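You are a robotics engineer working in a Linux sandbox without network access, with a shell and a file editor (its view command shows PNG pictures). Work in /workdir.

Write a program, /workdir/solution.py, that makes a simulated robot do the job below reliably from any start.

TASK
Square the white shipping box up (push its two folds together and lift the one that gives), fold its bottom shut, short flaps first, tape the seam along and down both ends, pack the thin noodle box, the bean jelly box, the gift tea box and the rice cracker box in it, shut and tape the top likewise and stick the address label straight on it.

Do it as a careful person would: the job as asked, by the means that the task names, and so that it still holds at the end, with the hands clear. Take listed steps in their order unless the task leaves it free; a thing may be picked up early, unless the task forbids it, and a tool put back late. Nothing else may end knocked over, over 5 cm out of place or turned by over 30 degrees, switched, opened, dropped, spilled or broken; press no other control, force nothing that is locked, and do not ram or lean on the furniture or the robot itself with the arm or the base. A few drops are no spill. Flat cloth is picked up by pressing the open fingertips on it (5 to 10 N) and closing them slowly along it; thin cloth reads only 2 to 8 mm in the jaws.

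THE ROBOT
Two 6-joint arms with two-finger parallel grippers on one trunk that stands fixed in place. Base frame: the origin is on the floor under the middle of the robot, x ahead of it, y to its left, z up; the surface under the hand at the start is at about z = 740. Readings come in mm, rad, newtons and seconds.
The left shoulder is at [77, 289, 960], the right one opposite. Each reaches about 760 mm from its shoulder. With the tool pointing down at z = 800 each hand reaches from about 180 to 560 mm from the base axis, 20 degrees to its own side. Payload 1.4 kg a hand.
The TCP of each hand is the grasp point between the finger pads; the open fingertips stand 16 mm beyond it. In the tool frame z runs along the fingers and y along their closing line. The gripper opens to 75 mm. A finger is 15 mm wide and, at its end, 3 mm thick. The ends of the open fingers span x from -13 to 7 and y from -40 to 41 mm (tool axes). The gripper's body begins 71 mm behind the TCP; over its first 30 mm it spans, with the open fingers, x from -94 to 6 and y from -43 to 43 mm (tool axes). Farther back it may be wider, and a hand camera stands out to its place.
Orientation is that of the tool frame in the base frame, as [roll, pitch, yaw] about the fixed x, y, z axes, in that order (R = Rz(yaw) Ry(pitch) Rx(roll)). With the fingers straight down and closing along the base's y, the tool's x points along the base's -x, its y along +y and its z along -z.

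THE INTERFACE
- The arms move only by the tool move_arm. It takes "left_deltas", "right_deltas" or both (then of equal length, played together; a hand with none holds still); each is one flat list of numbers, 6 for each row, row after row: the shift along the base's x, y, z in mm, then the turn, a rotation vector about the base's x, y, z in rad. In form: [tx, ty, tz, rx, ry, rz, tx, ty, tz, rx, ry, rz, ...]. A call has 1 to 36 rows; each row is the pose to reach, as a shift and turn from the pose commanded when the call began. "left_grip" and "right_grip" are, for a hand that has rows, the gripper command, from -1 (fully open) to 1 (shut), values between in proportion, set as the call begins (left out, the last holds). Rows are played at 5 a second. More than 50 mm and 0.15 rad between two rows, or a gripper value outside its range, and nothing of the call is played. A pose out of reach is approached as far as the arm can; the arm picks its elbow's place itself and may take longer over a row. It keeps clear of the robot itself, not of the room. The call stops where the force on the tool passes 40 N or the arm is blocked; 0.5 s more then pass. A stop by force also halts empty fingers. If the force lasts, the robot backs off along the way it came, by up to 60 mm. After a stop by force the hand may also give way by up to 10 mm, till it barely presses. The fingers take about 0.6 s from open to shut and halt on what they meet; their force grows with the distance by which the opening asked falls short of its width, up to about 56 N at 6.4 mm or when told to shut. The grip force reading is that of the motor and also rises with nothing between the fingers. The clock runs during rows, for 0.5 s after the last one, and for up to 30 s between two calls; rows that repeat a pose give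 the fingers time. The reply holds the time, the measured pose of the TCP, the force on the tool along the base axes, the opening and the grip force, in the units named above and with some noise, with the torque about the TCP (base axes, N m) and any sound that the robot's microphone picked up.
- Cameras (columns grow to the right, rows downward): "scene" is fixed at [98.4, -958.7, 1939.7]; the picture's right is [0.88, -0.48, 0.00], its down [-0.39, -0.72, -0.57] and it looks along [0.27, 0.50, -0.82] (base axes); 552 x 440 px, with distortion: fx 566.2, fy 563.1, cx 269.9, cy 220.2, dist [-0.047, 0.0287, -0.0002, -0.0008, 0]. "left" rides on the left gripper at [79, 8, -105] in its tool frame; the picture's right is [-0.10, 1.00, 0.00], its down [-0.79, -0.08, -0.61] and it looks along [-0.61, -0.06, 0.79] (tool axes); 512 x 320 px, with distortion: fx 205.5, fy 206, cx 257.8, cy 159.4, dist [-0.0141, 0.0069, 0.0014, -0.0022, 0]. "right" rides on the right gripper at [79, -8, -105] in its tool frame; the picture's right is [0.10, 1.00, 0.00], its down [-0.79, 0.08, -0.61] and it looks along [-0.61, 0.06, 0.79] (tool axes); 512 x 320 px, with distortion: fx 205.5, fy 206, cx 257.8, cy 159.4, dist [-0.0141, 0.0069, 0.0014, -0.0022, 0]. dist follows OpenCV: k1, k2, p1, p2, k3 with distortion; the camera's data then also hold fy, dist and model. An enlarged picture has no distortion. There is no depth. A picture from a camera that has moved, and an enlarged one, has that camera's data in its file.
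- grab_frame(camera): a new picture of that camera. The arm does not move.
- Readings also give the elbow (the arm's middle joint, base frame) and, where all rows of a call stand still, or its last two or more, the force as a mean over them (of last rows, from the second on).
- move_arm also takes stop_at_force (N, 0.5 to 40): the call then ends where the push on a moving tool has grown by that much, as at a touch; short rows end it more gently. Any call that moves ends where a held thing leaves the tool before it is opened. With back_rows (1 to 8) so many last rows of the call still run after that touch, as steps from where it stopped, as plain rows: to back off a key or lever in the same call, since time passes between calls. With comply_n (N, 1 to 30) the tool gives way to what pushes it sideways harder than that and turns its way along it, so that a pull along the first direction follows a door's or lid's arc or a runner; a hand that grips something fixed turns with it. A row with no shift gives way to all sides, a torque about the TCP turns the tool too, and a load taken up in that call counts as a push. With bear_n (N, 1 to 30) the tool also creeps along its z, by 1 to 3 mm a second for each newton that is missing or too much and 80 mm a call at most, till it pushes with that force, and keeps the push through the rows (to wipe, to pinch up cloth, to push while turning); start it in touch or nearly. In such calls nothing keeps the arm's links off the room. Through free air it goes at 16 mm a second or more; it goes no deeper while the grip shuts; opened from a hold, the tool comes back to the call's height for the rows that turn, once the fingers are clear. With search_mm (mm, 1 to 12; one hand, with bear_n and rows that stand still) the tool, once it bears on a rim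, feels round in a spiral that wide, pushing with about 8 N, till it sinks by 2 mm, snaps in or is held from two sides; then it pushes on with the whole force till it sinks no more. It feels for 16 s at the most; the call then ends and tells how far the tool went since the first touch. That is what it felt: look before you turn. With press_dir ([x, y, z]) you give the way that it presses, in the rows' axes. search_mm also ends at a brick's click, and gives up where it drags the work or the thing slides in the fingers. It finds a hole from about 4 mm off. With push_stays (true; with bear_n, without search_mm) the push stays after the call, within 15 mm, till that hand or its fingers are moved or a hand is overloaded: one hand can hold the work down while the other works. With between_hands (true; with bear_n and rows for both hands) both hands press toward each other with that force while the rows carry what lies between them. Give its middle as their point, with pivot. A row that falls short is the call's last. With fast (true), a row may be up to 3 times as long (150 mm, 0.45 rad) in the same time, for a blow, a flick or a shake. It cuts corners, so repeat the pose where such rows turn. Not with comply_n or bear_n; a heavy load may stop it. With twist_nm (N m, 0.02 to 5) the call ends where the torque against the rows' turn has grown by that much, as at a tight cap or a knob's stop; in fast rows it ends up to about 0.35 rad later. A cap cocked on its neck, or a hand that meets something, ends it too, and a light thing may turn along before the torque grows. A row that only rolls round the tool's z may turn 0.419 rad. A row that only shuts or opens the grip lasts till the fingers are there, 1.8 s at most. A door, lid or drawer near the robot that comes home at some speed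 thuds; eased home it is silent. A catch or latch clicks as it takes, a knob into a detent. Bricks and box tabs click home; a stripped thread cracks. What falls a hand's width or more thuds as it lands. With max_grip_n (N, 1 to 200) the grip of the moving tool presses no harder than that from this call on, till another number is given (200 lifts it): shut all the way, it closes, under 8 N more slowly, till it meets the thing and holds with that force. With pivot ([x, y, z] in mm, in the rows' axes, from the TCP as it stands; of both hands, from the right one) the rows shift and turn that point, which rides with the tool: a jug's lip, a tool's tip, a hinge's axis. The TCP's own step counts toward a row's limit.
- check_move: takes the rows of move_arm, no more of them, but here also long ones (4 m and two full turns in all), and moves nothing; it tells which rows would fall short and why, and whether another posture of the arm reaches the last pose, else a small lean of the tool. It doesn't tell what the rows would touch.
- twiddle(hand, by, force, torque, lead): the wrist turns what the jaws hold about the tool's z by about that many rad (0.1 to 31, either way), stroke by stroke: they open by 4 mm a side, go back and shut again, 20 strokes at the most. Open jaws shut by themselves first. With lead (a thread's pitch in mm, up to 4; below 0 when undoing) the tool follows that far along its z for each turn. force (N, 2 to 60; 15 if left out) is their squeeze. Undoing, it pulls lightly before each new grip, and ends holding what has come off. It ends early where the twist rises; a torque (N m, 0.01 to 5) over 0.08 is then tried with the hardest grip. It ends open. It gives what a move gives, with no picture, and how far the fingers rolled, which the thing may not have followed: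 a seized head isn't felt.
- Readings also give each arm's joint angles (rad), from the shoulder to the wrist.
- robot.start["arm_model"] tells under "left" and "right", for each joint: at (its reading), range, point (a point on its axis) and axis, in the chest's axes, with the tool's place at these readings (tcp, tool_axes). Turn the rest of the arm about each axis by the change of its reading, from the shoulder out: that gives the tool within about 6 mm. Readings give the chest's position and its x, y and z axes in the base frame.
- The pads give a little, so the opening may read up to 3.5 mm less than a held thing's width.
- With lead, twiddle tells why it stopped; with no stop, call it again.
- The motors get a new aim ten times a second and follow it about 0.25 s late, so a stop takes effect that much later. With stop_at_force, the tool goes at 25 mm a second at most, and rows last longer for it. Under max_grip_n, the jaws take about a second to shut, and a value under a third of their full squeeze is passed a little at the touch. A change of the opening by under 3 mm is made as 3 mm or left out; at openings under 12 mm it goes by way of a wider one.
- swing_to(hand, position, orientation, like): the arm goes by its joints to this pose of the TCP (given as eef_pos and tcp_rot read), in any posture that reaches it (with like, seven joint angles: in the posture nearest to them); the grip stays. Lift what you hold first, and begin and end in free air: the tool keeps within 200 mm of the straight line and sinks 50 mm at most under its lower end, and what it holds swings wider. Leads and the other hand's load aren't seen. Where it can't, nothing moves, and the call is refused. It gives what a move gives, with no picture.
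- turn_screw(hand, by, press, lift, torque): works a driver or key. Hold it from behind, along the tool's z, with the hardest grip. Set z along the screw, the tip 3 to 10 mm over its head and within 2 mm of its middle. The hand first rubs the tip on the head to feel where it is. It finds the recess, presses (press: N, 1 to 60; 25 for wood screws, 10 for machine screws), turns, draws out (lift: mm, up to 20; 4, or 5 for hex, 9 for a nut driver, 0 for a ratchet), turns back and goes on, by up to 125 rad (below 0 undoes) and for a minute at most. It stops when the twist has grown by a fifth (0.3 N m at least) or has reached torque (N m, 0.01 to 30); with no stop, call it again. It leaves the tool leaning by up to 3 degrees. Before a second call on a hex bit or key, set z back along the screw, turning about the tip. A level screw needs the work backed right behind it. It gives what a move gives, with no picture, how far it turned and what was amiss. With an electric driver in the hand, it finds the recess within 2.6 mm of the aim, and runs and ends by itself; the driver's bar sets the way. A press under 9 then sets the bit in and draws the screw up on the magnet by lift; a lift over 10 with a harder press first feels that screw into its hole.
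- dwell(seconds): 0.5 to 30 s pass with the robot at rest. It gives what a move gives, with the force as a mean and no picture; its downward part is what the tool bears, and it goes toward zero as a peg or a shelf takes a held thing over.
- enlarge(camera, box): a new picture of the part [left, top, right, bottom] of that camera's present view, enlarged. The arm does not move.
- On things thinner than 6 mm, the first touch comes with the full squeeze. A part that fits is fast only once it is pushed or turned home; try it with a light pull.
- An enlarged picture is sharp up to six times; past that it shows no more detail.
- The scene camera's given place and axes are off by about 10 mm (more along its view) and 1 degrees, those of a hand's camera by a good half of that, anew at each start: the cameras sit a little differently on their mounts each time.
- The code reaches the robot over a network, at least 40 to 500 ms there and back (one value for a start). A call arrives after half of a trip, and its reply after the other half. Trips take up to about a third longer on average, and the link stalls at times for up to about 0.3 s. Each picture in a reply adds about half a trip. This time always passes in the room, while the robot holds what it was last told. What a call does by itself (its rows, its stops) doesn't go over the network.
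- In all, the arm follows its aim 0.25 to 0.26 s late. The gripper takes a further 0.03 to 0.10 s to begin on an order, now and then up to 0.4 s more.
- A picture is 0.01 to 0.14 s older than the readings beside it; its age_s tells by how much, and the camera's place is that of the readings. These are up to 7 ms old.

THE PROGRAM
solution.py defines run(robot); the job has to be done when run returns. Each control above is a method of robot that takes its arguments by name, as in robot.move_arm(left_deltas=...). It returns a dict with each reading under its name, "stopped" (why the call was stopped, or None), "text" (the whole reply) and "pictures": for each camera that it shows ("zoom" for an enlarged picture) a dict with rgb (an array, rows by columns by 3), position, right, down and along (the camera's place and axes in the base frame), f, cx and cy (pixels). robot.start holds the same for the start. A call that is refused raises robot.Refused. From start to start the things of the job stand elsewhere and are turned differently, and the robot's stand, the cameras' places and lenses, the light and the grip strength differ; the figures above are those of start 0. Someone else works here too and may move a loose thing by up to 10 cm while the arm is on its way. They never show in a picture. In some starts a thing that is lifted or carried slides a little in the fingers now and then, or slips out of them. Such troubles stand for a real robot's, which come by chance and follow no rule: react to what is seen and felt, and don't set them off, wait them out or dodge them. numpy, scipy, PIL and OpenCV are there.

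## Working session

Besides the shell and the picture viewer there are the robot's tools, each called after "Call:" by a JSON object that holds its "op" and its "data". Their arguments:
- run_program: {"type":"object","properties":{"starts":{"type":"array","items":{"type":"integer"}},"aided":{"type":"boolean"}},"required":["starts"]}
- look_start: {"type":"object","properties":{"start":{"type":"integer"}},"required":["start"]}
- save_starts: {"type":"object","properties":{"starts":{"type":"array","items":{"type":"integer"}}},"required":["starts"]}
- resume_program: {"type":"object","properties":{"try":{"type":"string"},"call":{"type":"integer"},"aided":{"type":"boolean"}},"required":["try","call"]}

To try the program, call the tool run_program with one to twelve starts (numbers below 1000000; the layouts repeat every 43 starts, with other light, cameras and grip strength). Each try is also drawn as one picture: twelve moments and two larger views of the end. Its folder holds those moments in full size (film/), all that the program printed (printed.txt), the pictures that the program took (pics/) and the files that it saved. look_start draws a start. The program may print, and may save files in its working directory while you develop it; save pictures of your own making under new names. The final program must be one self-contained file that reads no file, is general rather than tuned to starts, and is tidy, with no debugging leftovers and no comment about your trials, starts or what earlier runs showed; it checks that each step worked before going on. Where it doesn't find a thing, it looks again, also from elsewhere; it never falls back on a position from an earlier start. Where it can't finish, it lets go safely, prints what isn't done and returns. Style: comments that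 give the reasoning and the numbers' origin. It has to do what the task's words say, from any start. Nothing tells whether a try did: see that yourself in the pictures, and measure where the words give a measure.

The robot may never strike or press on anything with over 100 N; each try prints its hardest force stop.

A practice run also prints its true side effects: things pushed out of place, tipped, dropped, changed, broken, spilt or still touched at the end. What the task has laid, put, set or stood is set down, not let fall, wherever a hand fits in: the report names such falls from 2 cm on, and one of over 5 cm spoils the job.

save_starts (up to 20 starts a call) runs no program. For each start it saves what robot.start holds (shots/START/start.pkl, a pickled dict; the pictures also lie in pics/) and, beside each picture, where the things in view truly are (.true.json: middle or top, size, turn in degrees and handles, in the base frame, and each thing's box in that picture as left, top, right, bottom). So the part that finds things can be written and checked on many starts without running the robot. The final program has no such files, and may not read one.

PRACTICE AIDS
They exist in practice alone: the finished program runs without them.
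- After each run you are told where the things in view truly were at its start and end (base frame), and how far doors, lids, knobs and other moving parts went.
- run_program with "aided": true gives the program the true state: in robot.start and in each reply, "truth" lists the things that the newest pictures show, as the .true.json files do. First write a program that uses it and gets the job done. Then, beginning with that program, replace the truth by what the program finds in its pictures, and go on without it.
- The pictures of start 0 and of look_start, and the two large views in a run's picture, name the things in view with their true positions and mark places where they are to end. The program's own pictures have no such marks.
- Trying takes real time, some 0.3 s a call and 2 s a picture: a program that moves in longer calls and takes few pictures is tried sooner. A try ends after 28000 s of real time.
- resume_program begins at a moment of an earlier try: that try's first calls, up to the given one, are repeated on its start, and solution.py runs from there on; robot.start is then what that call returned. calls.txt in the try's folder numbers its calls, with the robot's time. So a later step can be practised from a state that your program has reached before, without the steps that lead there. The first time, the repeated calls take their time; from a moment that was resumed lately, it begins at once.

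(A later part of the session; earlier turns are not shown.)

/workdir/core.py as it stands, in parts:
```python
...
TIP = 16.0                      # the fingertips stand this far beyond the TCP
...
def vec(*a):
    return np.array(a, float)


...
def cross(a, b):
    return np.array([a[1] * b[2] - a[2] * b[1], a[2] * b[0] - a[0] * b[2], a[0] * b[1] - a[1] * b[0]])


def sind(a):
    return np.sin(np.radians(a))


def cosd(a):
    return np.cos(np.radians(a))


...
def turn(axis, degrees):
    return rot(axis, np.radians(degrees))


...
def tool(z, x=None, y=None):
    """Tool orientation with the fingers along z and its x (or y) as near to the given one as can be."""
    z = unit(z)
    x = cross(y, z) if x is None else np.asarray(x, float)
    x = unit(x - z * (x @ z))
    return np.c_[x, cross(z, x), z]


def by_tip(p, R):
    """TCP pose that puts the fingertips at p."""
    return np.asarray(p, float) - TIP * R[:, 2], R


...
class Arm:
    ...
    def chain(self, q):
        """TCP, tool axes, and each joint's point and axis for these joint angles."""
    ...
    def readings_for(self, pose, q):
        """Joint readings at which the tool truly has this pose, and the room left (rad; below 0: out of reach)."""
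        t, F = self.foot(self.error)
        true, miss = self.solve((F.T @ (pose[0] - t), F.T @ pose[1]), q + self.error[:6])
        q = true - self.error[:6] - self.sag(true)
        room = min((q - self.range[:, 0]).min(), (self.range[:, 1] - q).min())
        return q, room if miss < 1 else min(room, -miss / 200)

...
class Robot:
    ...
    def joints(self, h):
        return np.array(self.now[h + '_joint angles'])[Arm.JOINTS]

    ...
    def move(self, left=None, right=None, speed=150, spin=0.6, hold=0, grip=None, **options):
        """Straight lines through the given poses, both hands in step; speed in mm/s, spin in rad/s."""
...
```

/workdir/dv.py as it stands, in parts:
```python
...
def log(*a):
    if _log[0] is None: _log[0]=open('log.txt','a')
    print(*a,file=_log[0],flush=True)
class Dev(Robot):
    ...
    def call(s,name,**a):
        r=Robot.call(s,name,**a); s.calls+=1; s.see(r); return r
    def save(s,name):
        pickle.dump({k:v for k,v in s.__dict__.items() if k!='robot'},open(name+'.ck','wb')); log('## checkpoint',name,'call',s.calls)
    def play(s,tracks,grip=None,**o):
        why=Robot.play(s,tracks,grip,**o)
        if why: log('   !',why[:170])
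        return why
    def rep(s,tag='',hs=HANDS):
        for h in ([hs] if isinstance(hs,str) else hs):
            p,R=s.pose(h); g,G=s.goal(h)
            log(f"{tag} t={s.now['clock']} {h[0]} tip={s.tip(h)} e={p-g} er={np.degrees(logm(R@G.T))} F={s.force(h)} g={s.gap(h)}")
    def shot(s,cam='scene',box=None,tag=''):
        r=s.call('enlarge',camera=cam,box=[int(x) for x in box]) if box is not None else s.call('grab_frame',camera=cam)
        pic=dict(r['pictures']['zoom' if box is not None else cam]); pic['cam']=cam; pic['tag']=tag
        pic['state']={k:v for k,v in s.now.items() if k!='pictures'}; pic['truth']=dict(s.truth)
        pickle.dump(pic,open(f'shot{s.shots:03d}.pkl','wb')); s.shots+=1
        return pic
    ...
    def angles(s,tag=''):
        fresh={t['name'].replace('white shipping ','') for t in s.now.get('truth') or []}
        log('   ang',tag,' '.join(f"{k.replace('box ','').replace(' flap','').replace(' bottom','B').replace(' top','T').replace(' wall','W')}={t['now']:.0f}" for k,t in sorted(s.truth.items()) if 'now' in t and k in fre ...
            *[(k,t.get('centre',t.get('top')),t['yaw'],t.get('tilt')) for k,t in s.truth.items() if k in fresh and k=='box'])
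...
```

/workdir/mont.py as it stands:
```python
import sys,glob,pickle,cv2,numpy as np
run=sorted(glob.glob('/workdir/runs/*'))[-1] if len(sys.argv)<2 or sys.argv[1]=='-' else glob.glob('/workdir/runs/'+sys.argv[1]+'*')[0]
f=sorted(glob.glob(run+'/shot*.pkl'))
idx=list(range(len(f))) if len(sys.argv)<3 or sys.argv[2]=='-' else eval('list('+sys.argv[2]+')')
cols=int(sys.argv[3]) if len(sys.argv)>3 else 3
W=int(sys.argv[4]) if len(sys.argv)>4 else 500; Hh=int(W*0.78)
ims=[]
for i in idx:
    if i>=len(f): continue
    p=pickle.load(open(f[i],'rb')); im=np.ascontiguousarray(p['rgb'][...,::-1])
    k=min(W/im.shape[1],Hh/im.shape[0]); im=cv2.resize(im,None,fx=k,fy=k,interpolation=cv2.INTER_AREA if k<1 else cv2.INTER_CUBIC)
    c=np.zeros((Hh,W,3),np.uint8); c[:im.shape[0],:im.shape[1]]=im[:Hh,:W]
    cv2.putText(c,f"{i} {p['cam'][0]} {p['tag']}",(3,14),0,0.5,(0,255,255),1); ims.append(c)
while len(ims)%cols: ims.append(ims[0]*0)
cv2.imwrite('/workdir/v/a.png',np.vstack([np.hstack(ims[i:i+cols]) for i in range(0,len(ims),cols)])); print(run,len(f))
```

Call:
{"op": "run_program", "data": {"starts": [0], "aided": true}}

```text
start 0: the program ran to its end; ended at 26 s after 20 calls; force stops 1, the hardest at 40 N; side effects: gift carton left is still touched; gift carton right is still touched; picture: runs/009_start0/film.png
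truly, at the start (base frame, mm): white shipping box middle [407.0, -203.0, 742.0], turned -99.0 degrees; thin noodle box middle [559.0, 148.0, 754.0], turned -15.0 degrees; white shipping box inside top [363.0, -196.0, 828.0], turned -99.0 degrees; bean jelly box middle [393.0, -26.0, 755.0], turned -8.0 degrees; gift tea box middle [407.0, 55.0, 760.0], turned -1.0 degrees; rice cracker box middle [396.0, 154.0, 760.0], turned -90.0 degrees; address label middle [597.0, -10.0, 815.0], turned -67.0 degrees; white shipping box left bottom flap middle [324.0, -154.0, 749.0], turned to 0.0 degrees (shut 90.0, open 0.0); white shipping box front bottom flap middle [315.0, -188.0, 742.0], turned to 0.0 degrees (shut 90.0, open 0.0); white shipping box left wall middle [413.0, -168.0, 749.0], turned to 2.0 degrees (shut 90.0, open 0.0); white shipping box back bottom flap middle [287.0, -355.0, 752.0], turned to 0.0 degrees (shut 90.0, open 0.0); white shipping box back wall middle [380.0, -371.0, 752.0], turned to 178.0 degrees (shut 90.0, open 0.0); white shipping box left top flap middle [502.0, -183.0, 749.0], turned to 0.0 degrees (shut 90.0, open 0.0); white shipping box front top flap middle [500.0, -218.0, 742.0], turned to 0.0 degrees (shut 90.0, open 0.0); white shipping box right bottom flap middle [285.0, -391.0, 745.0], turned to -0.0 degrees (shut 90.0, open 0.0); white shipping box right wall middle [374.0, -405.0, 745.0], turned to 2.0 degrees (shut 90.0, open 0.0)
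truly, at the end (base frame, mm): white shipping box middle [406.0, -203.0, 742.0], turned -99.0 degrees; thin noodle box middle [559.0, 148.0, 754.0], turned -15.0 degrees; white shipping box inside top [362.0, -196.0, 829.0], turned -99.0 degrees; bean jelly box middle [393.0, -26.0, 755.0], turned -8.0 degrees; gift tea box middle [407.0, 55.0, 760.0], turned -1.0 degrees; rice cracker box middle [396.0, 154.0, 760.0], turned -90.0 degrees; address label middle [597.0, -10.0, 815.0], turned -67.0 degrees; white shipping box left wall middle [412.0, -169.0, 749.0], turned to 2.0 degrees (shut 90.0, open 0.0); white shipping box right wall middle [373.0, -406.0, 745.0], turned to 2.0 degrees (shut 90.0, open 0.0); white shipping box back wall middle [378.0, -371.0, 752.0], turned to 178.0 degrees (shut 90.0, open 0.0); white shipping box left top flap middle [501.0, -183.0, 750.0], turned to 0.0 degrees (shut 90.0, open 0.0); white shipping box left bottom flap middle [323.0, -154.0, 749.0], turned to 0.0 degrees (shut 90.0, open 0.0); white shipping box right bottom flap middle [284.0, -391.0, 745.0], turned to -0.0 degrees (shut 90.0, open 0.0); white shipping box front top flap middle [499.0, -219.0, 743.0], turned to 0.1 degrees (shut 90.0, open 0.0); white shipping box back top flap middle [471.0, -386.0, 752.0], turned to 0.0 degrees (shut 90.0, open 0.0); white shipping box back bottom flap middle [286.0, -356.0, 752.0], turned to 0.0 degrees (shut 90.0, open 0.0)
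truly, parts that move: white shipping box left bottom flap turns from 90 (shut) to 0 (open) degrees: 0 at the start, 0 to 0 on the way, 0 at the end; white shipping box front bottom flap turns from 90 (shut) to 0 (open) degrees: 0 at the start, 0 to 0 on the way, 0 at the end; white shipping box left wall turns from 90 (shut) to 0 (open) degrees: 2 at the start, 2 to 2 on the way, 2 at the end; white shipping box back bottom flap turns from 90 (shut) to 0 (open) degrees: 0 at the start, 0 to 0 on the way, 0 at the end; white shipping box back wall turns from 90 (shut) to 0 (open) degrees: 178 at the start, 178 to 178 on the way, 178 at the end; white shipping box left top flap turns from 90 (shut) to 0 (open) degrees: 0 at the start, 0 to 0 on the way, 0 at the end; white shipping box front top flap turns from 90 (shut) to 0 (open) degrees: 0 at the start, 0 to 0.1 on the way, 0.1 at the end; white shipping box right bottom flap turns from 90 (shut) to 0 (open) degrees: -0 at the start, -0 to -0 on the way, -0 at the end
```

```bash
cd /workdir; cat $(ls -d runs/* | tail -1)/log.txt; python3 mont.py - "range(len(f)-4,len(f))" 4 400
```

```text
on t=6.5 l tip=[425.5 -84.2 740.7] e=[0.  1.2 0.7] er=[-0.1  0.  -0.1] F=[-4.   3.   0.1] g=0.0
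on t=6.5 r tip=[ 360.9 -495.3  741.9] e=[-0.7 -6.8  0.9] er=[-0.6  0.1 -0.1] F=[ 2.5 -4.6  1.8] g=0.0
## checkpoint on call 4
F8 t=8.8 l tip=[425.7 -87.9 741.9] e=[  9.   34.7 -17. ] er=[6.4 0.4 2.3] F=[-9.7 13.5  1.5] g=0.0
F8 t=8.8 r tip=[ 362.2 -487.9  742.5] e=[  2.1 -35.   -9.2] er=[-7.7 -2.4  1.5] F=[-1.3 -6.6 -0.8] g=0.0
   ang  backB=0 backT=0 backW=178 frontB=0 frontT=0 leftB=0 leftT=0 leftW=2 rightB=-0 ('box', [407.0, -204.0, 742.0], -99.0, 0)
F14 t=11.7 l tip=[425.8 -89.3 743. ] e=[ 18.1  59.7 -31.6] er=[11.6  0.5  4.4] F=[ 3.8 11.   0.4] g=0.0
F14 t=11.7 r tip=[ 361.8 -486.   742.3] e=[  2.7 -57.9 -19.6] er=[-12.9  -4.8   2.9] F=[  2.  -15.7  -2. ] g=0.0
   ang  backB=0 backT=0 backW=178 frontB=0 frontT=0 leftB=0 leftT=0 leftW=2 rightB=-0 ('box', [407.0, -204.0, 742.0], -99.0, 0)
F20 t=14.4 l tip=[425.3 -91.1 743.3] e=[ 28.8  82.6 -48.4] er=[16.6  0.3  6.7] F=[-1.9 20.   1.3] g=0.0
F20 t=14.4 r tip=[ 362.1 -484.   742.4] e=[  3.6 -78.6 -30.9] er=[-18.4  -7.3   4.5] F=[ -2.4 -18.7   1.3] g=0.0
   ang  backB=0 backT=0 backW=178 frontB=0 frontT=0 leftB=0 leftT=0 leftW=2 rightB=-0 ('box', [407.0, -204.0, 742.0], -100.0, 0)
F24 t=17.0 l tip=[424.6 -92.2 744.2] e=[ 36.7  97.  -59.4] er=[19.9  0.1  8.6] F=[ 8.  18.1  0. ] g=0.0
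F24 t=17.0 r tip=[ 362.1 -482.9  742.3] e=[  3.5 -91.8 -39.3] er=[-21.7  -9.2   5.5] F=[ -3.  -20.7   1.7] g=0.0
   ang  backB=0 backT=0 backW=178 frontB=0 frontT=0 leftB=0 leftT=0 leftW=2 rightB=-0 ('box', [407.0, -204.0, 742.0], -99.0, 0)
F28 t=19.7 l tip=[424.1 -93.4 744.1] e=[ 45.8 110.3 -71.9] er=[23.5 -0.2 10.4] F=[ 0.7 27.2  1.7] g=0.0
F28 t=19.7 r tip=[ 360.6 -480.   742. ] e=[   1.7 -102.2  -48.4] er=[-24.7 -10.8   6.9] F=[ -4.  -24.7  -0.8] g=0.0
   ang  backB=0 backT=0 backW=178 frontB=0 frontT=0 leftB=0 leftT=0 leftW=2 rightB=-0 ('box', [407.0, -203.0, 742.0], -99.0, 0)
F32 t=22.3 l tip=[424.  -93.9 745.7] e=[ 56.  123.5 -82.9] er=[26.4 -0.7 12.4] F=[14.6 19.1  0.1] g=0.0
F32 t=22.3 r tip=[ 361.  -478.5  741.8] e=[   1.3 -113.2  -57.6] er=[-27.9 -12.9   8.2] F=[ -5.3 -29.6   1. ] g=0.0
   ang  backB=0 backT=0 backW=178 frontB=0 frontT=0 leftB=0 leftT=0 leftW=2 rightB=-0 ('box', [407.0, -203.0, 742.0], -99.0, 0)
   ! stopped in row 8 (left hand): the force on the tool passed its limit at 40 N (the readings are from after the stop); the commanded pose is now the measured one
F36 t=24.9 l tip=[423.4 -83.6 742.9] e=[0. 0. 0.] er=[0. 0. 0.] F=[-6.5  6.3  1.1] g=0.0
F36 t=24.9 r tip=[ 360.5 -488.1  741.8] e=[0. 0. 0.] er=[0. 0. 0.] F=[ 1.3 -6.7 -0.1] g=0.0
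   ang  backB=0 backT=0 backW=178 frontB=0 frontT=0 leftB=0 leftT=0 leftW=2 rightB=-0 ('box', [406.0, -203.0, 742.0], -99.0, 0)
/workdir/runs/009_start0 9
```

View /workdir/v/a.png

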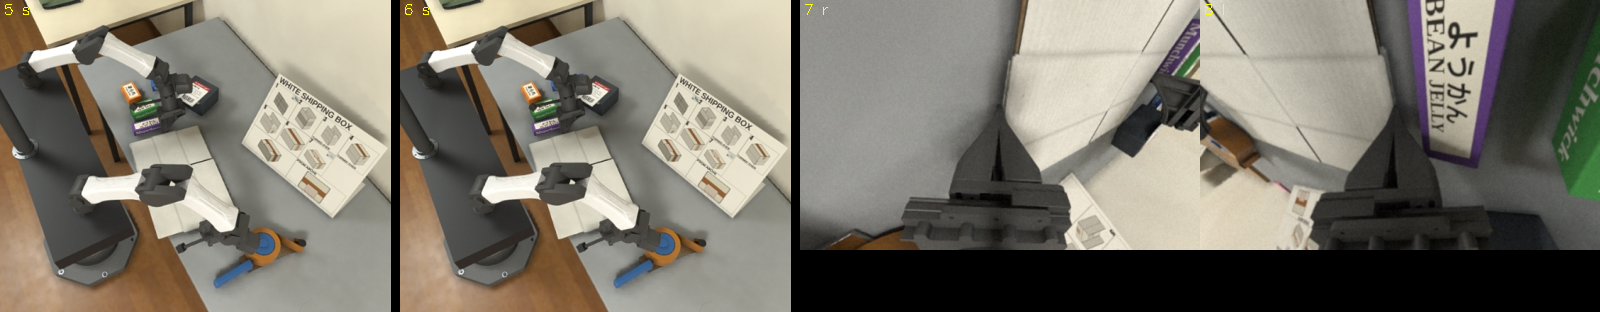

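```bash
cd /workdir
cat >> dv.py <<'EOF'
KP=vec(80,80,80,12,12,12)
def pushing(b,h,pose,F):
    q=b.arm[h].readings_for(pose,b.joints(h))[0]; p,R,P,A=b.arm[h].chain(q)
    return q+np.cross(A,p+TIP*R[:,2]-P)@F/1000/KP
def ramp(b,qs,n):
    return b.play({h:[b.aim[h]+(q-b.aim[h])*(i+1)/n for i in range(n)] for h,q in qs.items()})
EOF
cat > solution.py <<'EOF'
import sys; sys.path.insert(0,'/workdir')
from dv import *
def run(robot):
    b=Dev(robot,'/workdir/runs/009_start0/on.ck'); t=b.truth['box']; Rb=turn(Z,t['yaw']); u,v=Rb[:,0],Rb[:,1]
    O=vec(*t['centre'][:2],740)
    RL=tool(sind(28)*u-cosd(28)*Z,-v); RR=tool(-sind(35)*u-cosd(35)*Z,-v)
    L=by_tip(O-119*u-2*Z,RL); R=by_tip(O+289*u+1*Z,RR)
    ramp(b,{'left':pushing(b,'left',L,8*u),'right':pushing(b,'right',R,-8*u)},8)
    d=cosd(10)*u+sind(10)*Z; RR=tool(-sind(12)*u-cosd(12)*Z,-v); R=by_tip(O-120*u+409*d+1*Z,RR)
    for F in (8,14,18,22,25,28,31):
        ramp(b,{'left':pushing(b,'left',L,F*u),'right':pushing(b,'right',R,-F*d)},8); b.rep(f'F{F}'); b.shot(); b.angles(); log(b.truth['box left wall']['now'])
        if b.truth['box left wall']['now']>15: break
    b.shot('right'); b.shot('left'); b.save('open')
EOF
```

```text
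(no output)
```

Call:
{"op": "resume_program", "data": {"try": "009_start0", "call": 4, "aided": true}}

```text
start 0: the program ran to its end; ended at 28 s after 17 calls; force stops 0; side effects: gift carton is still touched; gift carton right is still touched; gift carton left is still touched; picture: runs/010_start0/film.png
truly, at the start (base frame, mm): white shipping box middle [407.0, -203.0, 742.0], turned -99.0 degrees; thin noodle box middle [559.0, 148.0, 754.0], turned -15.0 degrees; white shipping box inside top [363.0, -196.0, 828.0], turned -99.0 degrees; bean jelly box middle [393.0, -26.0, 755.0], turned -8.0 degrees; gift tea box middle [407.0, 55.0, 760.0], turned -1.0 degrees; rice cracker box middle [396.0, 154.0, 760.0], turned -90.0 degrees; address label middle [597.0, -10.0, 815.0], turned -67.0 degrees; white shipping box left bottom flap middle [324.0, -154.0, 749.0], turned to 0.0 degrees (shut 90.0, open 0.0); white shipping box front bottom flap middle [315.0, -188.0, 742.0], turned to 0.0 degrees (shut 90.0, open 0.0); white shipping box left wall middle [413.0, -168.0, 749.0], turned to 2.0 degrees (shut 90.0, open 0.0); white shipping box back bottom flap middle [287.0, -355.0, 752.0], turned to 0.0 degrees (shut 90.0, open 0.0); white shipping box back wall middle [380.0, -371.0, 752.0], turned to 178.0 degrees (shut 90.0, open 0.0); white shipping box left top flap middle [502.0, -183.0, 749.0], turned to 0.0 degrees (shut 90.0, open 0.0); white shipping box front top flap middle [500.0, -218.0, 742.0], turned to 0.0 degrees (shut 90.0, open 0.0); white shipping box right bottom flap middle [285.0, -391.0, 745.0], turned to -0.0 degrees (shut 90.0, open 0.0); white shipping box right wall middle [374.0, -405.0, 745.0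], turned to 2.0 degrees (shut 90.0, open 0.0)
truly, at the end (base frame, mm): white shipping box middle [407.0, -207.0, 742.0], turned -99.0 degrees; thin noodle box middle [559.0, 148.0, 754.0], turned -15.0 degrees; bean jelly box middle [393.0, -26.0, 755.0], turned -8.0 degrees; gift tea box middle [407.0, 55.0, 760.0], turned -1.0 degrees; rice cracker box middle [396.0, 154.0, 760.0], turned -90.0 degrees; address label middle [597.0, -10.0, 815.0], turned -67.0 degrees; white shipping box left wall middle [415.0, -160.0, 787.0], turned to 29.3 degrees (shut 90.0, open 0.0); white shipping box right wall middle [375.0, -399.0, 784.0], turned to 29.3 degrees (shut 90.0, open 0.0); white shipping box left top flap middle [503.0, -175.0, 787.0], turned to -0.0 degrees (shut 90.0, open 0.0); white shipping box left bottom flap middle [326.0, -146.0, 787.0], turned to -0.1 degrees (shut 90.0, open 0.0); white shipping box back wall middle [383.0, -353.0, 829.0], turned to 150.7 degrees (shut 90.0, open 0.0); white shipping box right bottom flap middle [287.0, -384.0, 784.0], turned to -0.0 degrees (shut 90.0, open 0.0); white shipping box back bottom flap middle [290.0, -338.0, 829.0], turned to -0.1 degrees (shut 90.0, open 0.0); white shipping box back top flap middle [475.0, -368.0, 829.0], turned to -0.0 degrees (shut 90.0, open 0.0); white shipping box front top flap middle [500.0, -222.0, 742.0], turned to 0.0 degrees (shut 90.0, open 0.0); white shipping box front bottom flap middle [315.0, -191.0, 742.0], turned to 0.0 degrees (shut 90.0, open 0.0)
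truly, parts that move: white shipping box left bottom flap turns from 90 (shut) to 0 (open) degrees: 0 at the start, -0.1 to 0 on the way, -0.1 at the end; white shipping box front bottom flap turns from 90 (shut) to 0 (open) degrees: 0 at the start, 0 to 0 on the way, 0 at the end; white shipping box left wall turns from 90 (shut) to 0 (open) degrees: 2 at the start, 2 to 29.3 on the way, 29.3 at the end; white shipping box back bottom flap turns from 90 (shut) to 0 (open) degrees: 0 at the start, -0.1 to 0 on the way, -0.1 at the end; white shipping box back wall turns from 90 (shut) to 0 (open) degrees: 178 at the start, 150.7 to 178 on the way, 150.7 at the end; white shipping box left top flap turns from 90 (shut) to 0 (open) degrees: 0 at the start, 0 to 0 on the way, -0 at the end; white shipping box front top flap turns from 90 (shut) to 0 (open) degrees: 0 at the start, 0 to 0 on the way, 0 at the end; white shipping box right bottom flap turns from 90 (shut) to 0 (open) degrees: -0 at the start, -0 to -0 on the way, -0 at the end
```

```bash
cd /workdir; cat $(ls -d runs/* | tail -1)/log.txt | grep -v ang; python3 mont.py - "range(len(f)-4,len(f))" 4 400
```

```text
F8 t=11.2 l tip=[425.9 -88.  741.6] e=[  9.1  35.7 -15.4] er=[6.5 0.5 2.2] F=[-0.9  9.2  0.3] g=0.0
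F8 t=11.2 r tip=[ 360.7 -482.6  807.5] e=[  1.2 -36.7  -5.3] er=[-7.1 -1.2  0.6] F=[ 0.7 -8.1 -0.1] g=0.0
2.0
F14 t=13.8 l tip=[425.4 -90.  742.6] e=[ 17.7  60.  -30.2] er=[11.8  0.6  4.4] F=[ 7.4  9.1 -1.1] g=0.0
F14 t=13.8 r tip=[ 364.4 -481.   809. ] e=[  7.6 -61.9  -7. ] er=[-13.1  -3.4   1.5] F=[ -0.2 -14.    1.7] g=0.0
2.0
F18 t=16.4 l tip=[425.1 -90.8 742.7] e=[ 24.6  75.9 -41.4] er=[15.3  0.4  6.1] F=[ 0.6 18.1 -0.4] g=0.0
F18 t=16.4 r tip=[ 364.1 -480.1  808.6] e=[  9.4 -78.3 -10.7] er=[-16.8  -4.5   2.3] F=[ -3.  -17.1   1.7] g=0.0
2.0
F22 t=19.1 l tip=[424.5 -91.9 742.6] e=[ 32.3  90.7 -53.2] er=[18.7  0.5  7.6] F=[ 4.9 18.6  0.2] g=0.0
F22 t=19.1 r tip=[ 365.2 -479.2  808.2] e=[ 12.5 -94.2 -15.3] er=[-20.5  -6.1   3.2] F=[ -0.6 -23.3   1.9] g=0.0
2.0
F25 t=21.8 l tip=[424.  -93.1 742.8] e=[ 38.5 101.  -62.2] er=[20.8  0.1  9. ] F=[-5.9 26.1  0.7] g=0.0
F25 t=21.8 r tip=[ 365.  -478.1  807.9] e=[  14.  -105.3  -19.2] er=[-23.2  -7.1   4. ] F=[ -5.2 -19.6   3.2] g=0.0
2.0
F28 t=24.5 l tip=[424.4 -94.2 743.9] e=[ 46.1 110.7 -70.4] er=[23.4  0.  10.6] F=[ 7.4 22.6  0.9] g=0.0
F28 t=24.5 r tip=[ 365.6 -476.7  807.4] e=[  16.1 -115.8  -23.8] er=[-25.7  -8.1   4.8] F=[ -6.8 -23.6   4.7] g=0.0
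2.0
F31 t=27.1 l tip=[423.6 -97.4 743.8] e=[ 53.  117.9 -80. ] er=[25.8 -0.5 12. ] F=[ 9.2 23.1 -0.2] g=0.0
F31 t=27.1 r tip=[ 363.5 -464.8  818.5] e=[  15.7 -115.8  -17.3] er=[-26.7  -8.5   5.1] F=[ -3.9 -23.3   8. ] g=0.0
29.3
## checkpoint open call 21
/workdir/runs/010_start0 9
```

View /workdir/v/a.png

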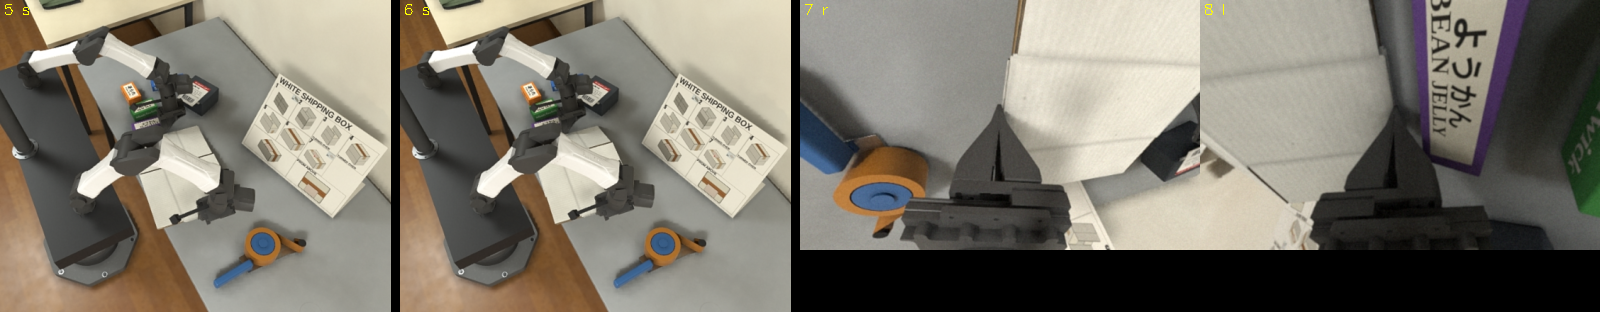

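```bash
cd /workdir
cat > solution.py <<'EOF'
import sys; sys.path.insert(0,'/workdir')
from dv import *
def run(robot):
    b=Dev(robot,'/workdir/runs/010_start0/open.ck'); t=b.truth['box']; Rb=turn(Z,t['yaw']); u,v=Rb[:,0],Rb[:,1]
    O=vec(*t['centre'][:2],740)
    RL=tool(sind(28)*u-cosd(28)*Z,-v); RR=tool(-sind(12)*u-cosd(12)*Z,-v)
    L=by_tip(O-119*u-2*Z,RL)
    def arc(a,r=162):
        k=np.interp(a,[30,60,90],[12,30,40])
        return by_tip(O+(120+r*cosd(a)+3*sind(a))*u+(3+r*sind(a)-3*cosd(a))*Z,tool(-sind(k)*u-cosd(k)*Z,-v))
    ramp(b,{'left':pushing(b,'left',L,6*u),'right':pushing(b,'right',arc(30,168),-6*u)},10); b.rep('relax'); b.shot(); b.angles()
    ramp(b,{'left':pushing(b,'left',L,2*u),'right':pushing(b,'right',arc(45,164),-3*u)},10); b.rep('45'); b.shot(); b.angles()
    for a0,a1 in ((45,60),(60,75),(75,90)):
        b.move(right=[arc(a,158) for a in np.arange(a0+3,a1+1,3)]); b.rep(f'arc{a1}'); b.shot(); b.angles()
    b.save('sq')
    for a in (80,70,55,40):
        b.move(right=arc(a,158),speed=50); b.shot(); b.angles(f'back{a}')
    b.call('dwell',seconds=8); b.shot(); b.angles('later')
EOF
```

```text
(no output)
```

Call:
{"op": "resume_program", "data": {"try": "010_start0", "call": 21, "aided": true}}

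```text
start 0: the program ran to its end; ended at 57 s after 20 calls; force stops 0; side effects: gift carton right is still touched; gift carton left is still touched; picture: runs/011_start0/film.png
truly, at the start (base frame, mm): white shipping box middle [407.0, -203.0, 742.0], turned -99.0 degrees; thin noodle box middle [559.0, 148.0, 754.0], turned -15.0 degrees; white shipping box inside top [363.0, -196.0, 828.0], turned -99.0 degrees; bean jelly box middle [393.0, -26.0, 755.0], turned -8.0 degrees; gift tea box middle [407.0, 55.0, 760.0], turned -1.0 degrees; rice cracker box middle [396.0, 154.0, 760.0], turned -90.0 degrees; address label middle [597.0, -10.0, 815.0], turned -67.0 degrees; white shipping box left bottom flap middle [324.0, -154.0, 749.0], turned to 0.0 degrees (shut 90.0, open 0.0); white shipping box front bottom flap middle [315.0, -188.0, 742.0], turned to 0.0 degrees (shut 90.0, open 0.0); white shipping box left wall middle [413.0, -168.0, 749.0], turned to 2.0 degrees (shut 90.0, open 0.0); white shipping box back bottom flap middle [287.0, -355.0, 752.0], turned to 0.0 degrees (shut 90.0, open 0.0); white shipping box back wall middle [380.0, -371.0, 752.0], turned to 178.0 degrees (shut 90.0, open 0.0); white shipping box left top flap middle [502.0, -183.0, 749.0], turned to 0.0 degrees (shut 90.0, open 0.0); white shipping box front top flap middle [500.0, -218.0, 742.0], turned to 0.0 degrees (shut 90.0, open 0.0); white shipping box right bottom flap middle [285.0, -391.0, 745.0], turned to -0.0 degrees (shut 90.0, open 0.0); white shipping box right wall middle [374.0, -405.0, 745.0], turned to 2.0 degrees (shut 90.0, open 0.0)
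truly, at the end (base frame, mm): white shipping box middle [407.0, -211.0, 753.0], turned -99.0 degrees; thin noodle box middle [559.0, 148.0, 754.0], turned -15.0 degrees; bean jelly box middle [393.0, -26.0, 755.0], turned -8.0 degrees; gift tea box middle [407.0, 55.0, 760.0], turned -1.0 degrees; rice cracker box middle [396.0, 154.0, 760.0], turned -90.0 degrees; address label middle [597.0, -10.0, 815.0], turned -67.0 degrees; white shipping box right wall middle [379.0, -390.0, 824.0], turned to 39.2 degrees (shut 90.0, open 0.0); white shipping box left wall middle [417.0, -151.0, 805.0], turned to 39.2 degrees (shut 90.0, open 0.0); white shipping box right bottom flap middle [291.0, -376.0, 824.0], turned to -0.1 degrees (shut 90.0, open 0.0); white shipping box left top flap middle [506.0, -165.0, 805.0], turned to -0.0 degrees (shut 90.0, open 0.0); white shipping box left bottom flap middle [328.0, -137.0, 805.0], turned to -0.1 degrees (shut 90.0, open 0.0); white shipping box back wall middle [389.0, -330.0, 876.0], turned to 140.8 degrees (shut 90.0, open 0.0); white shipping box back bottom flap middle [296.0, -316.0, 876.0], turned to -0.1 degrees (shut 90.0, open 0.0); white shipping box back top flap middle [482.0, -344.0, 876.0], turned to -0.0 degrees (shut 90.0, open 0.0); white shipping box front bottom flap middle [315.0, -196.0, 753.0], turned to 0.0 degrees (shut 90.0, open 0.0); label feeder middle [621.0, 1.0, 777.0], turned -67.0 degrees
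truly, parts that move: white shipping box left bottom flap turns from 90 (shut) to 0 (open) degrees: 0 at the start, -0.1 to 0 on the way, -0.1 at the end; white shipping box front bottom flap turns from 90 (shut) to 0 (open) degrees: 0 at the start, 0 to 0 on the way, 0 at the end; white shipping box left wall turns from 90 (shut) to 0 (open) degrees: 2 at the start, 2 to 65.8 on the way, 39.2 at the end; white shipping box back bottom flap turns from 90 (shut) to 0 (open) degrees: 0 at the start, -0.1 to 0 on the way, -0.1 at the end; white shipping box back wall turns from 90 (shut) to 0 (open) degrees: 178 at the start, 114.2 to 178 on the way, 140.8 at the end; white shipping box left top flap turns from 90 (shut) to 0 (open) degrees: 0 at the start, 0 to 0 on the way, -0 at the end; white shipping box front top flap turns from 90 (shut) to 0 (open) degrees: 0 at the start, 0 to 0 on the way, 0 at the end; white shipping box right bottom flap turns from 90 (shut) to 0 (open) degrees: -0 at the start, -0.1 to -0 on the way, -0.1 at the end
```

```bash
cd /workdir; cat $(ls -d runs/* | tail -1)/log.txt | sed 's/backB.*leftW/leftW/'; python3 mont.py - "[1,3,4,9]" 4 400
```

```text
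relax t=30.8 l tip=[426.3 -88.8 740.5] e=[  6.9  28.5 -11.4] er=[ 6.1 -0.1  1.5] F=[-1.5  5.9  1.9] g=0.0
relax t=30.8 r tip=[ 363.7 -470.1  823. ] e=[  0.4 -27.3  -3.9] er=[-5.7 -0.5  0.7] F=[ 0.7 -7.3  0.7] g=0.0
   ang  leftW=30 rightB=-0 rightW=30 ('box', [407.0, -207.0, 742.0], -99.0, 0)
45 t=33.8 l tip=[426.6 -88.2 741.2] e=[ 2.9 10.7 -1.3] er=[ 1.8 -0.2  0.6] F=[ 5.8 -1.2  1.1] g=0.0
45 t=33.8 r tip=[ 368.7 -447.6  855.4] e=[ -0.5 -18.3  -3.8] er=[-4.2 -0.2  0.4] F=[-2.9 -2.1 -0.2] g=0.0
   ang  leftW=44 rightB=-0 rightW=44 ('box', [408.0, -207.0, 742.0], -99.0, 0)
arc60 t=35.9 l tip=[426.6 -88.2 741.2] e=[ 2.9 10.7 -1.3] er=[ 1.8 -0.2  0.6] F=[ 4.  -0.8  0.4] g=0.0
arc60 t=35.9 r tip=[ 374.2 -422.5  874.9] e=[ -1.3 -15.6  -3. ] er=[-3.4 -0.4  0.1] F=[-5.8 -2.1  0.4] g=0.0
   ang  leftW=55 rightB=-0 rightW=55 ('box', [408.0, -208.0, 742.0], -99.0, 0)
arc75 t=37.9 l tip=[426.5 -88.1 740.7] e=[ 2.7 10.8 -1.8] er=[ 1.8 -0.2  0.6] F=[ 2.7 -0.6  1.4] g=0.0
arc75 t=37.9 r tip=[ 380.5 -378.7  890.8] e=[-0.7 -9.5 -3.8] er=[-1.9 -0.  -0. ] F=[ 1.9 -3.6 -0.5] g=0.0
   ang  leftW=64 rightB=-0 rightW=64 ('box', [408.0, -208.0, 752.0], -99.0, 4)
arc90 t=39.9 l tip=[426.5 -88.1 740.7] e=[ 2.7 10.8 -1.8] er=[ 1.8 -0.2  0.6] F=[2.8 0.1 0.9] g=0.0
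arc90 t=39.9 r tip=[ 387.4 -338.1  897.5] e=[-0.3 -9.2 -3.2] er=[-2.1 -0.1  0.1] F=[ 4.4 -6.4 -0.8] g=0.0
   ang  leftW=57 rightB=-0 rightW=57 ('box', [409.0, -203.0, 781.0], -99.0, 18)
## checkpoint sq call 31
   ang back80 leftW=49 rightB=-0 rightW=49 ('box', [409.0, -202.0, 785.0], -99.0, 20)
   ang back70 leftW=41 rightB=-0 rightW=41 ('box', [408.0, -203.0, 785.0], -99.0, 21)
   ang back55 leftW=39 rightB=-0 rightW=39 ('box', [408.0, -208.0, 770.0], -99.0, 14)
   ang back40 leftW=39 rightB=-0 ('box', [408.0, -211.0, 753.0], -99.0, 5)
   ang later leftW=39 rightB=-0 ('box', [407.0, -211.0, 753.0], -99.0, 5)
/workdir/runs/011_start0 10
```

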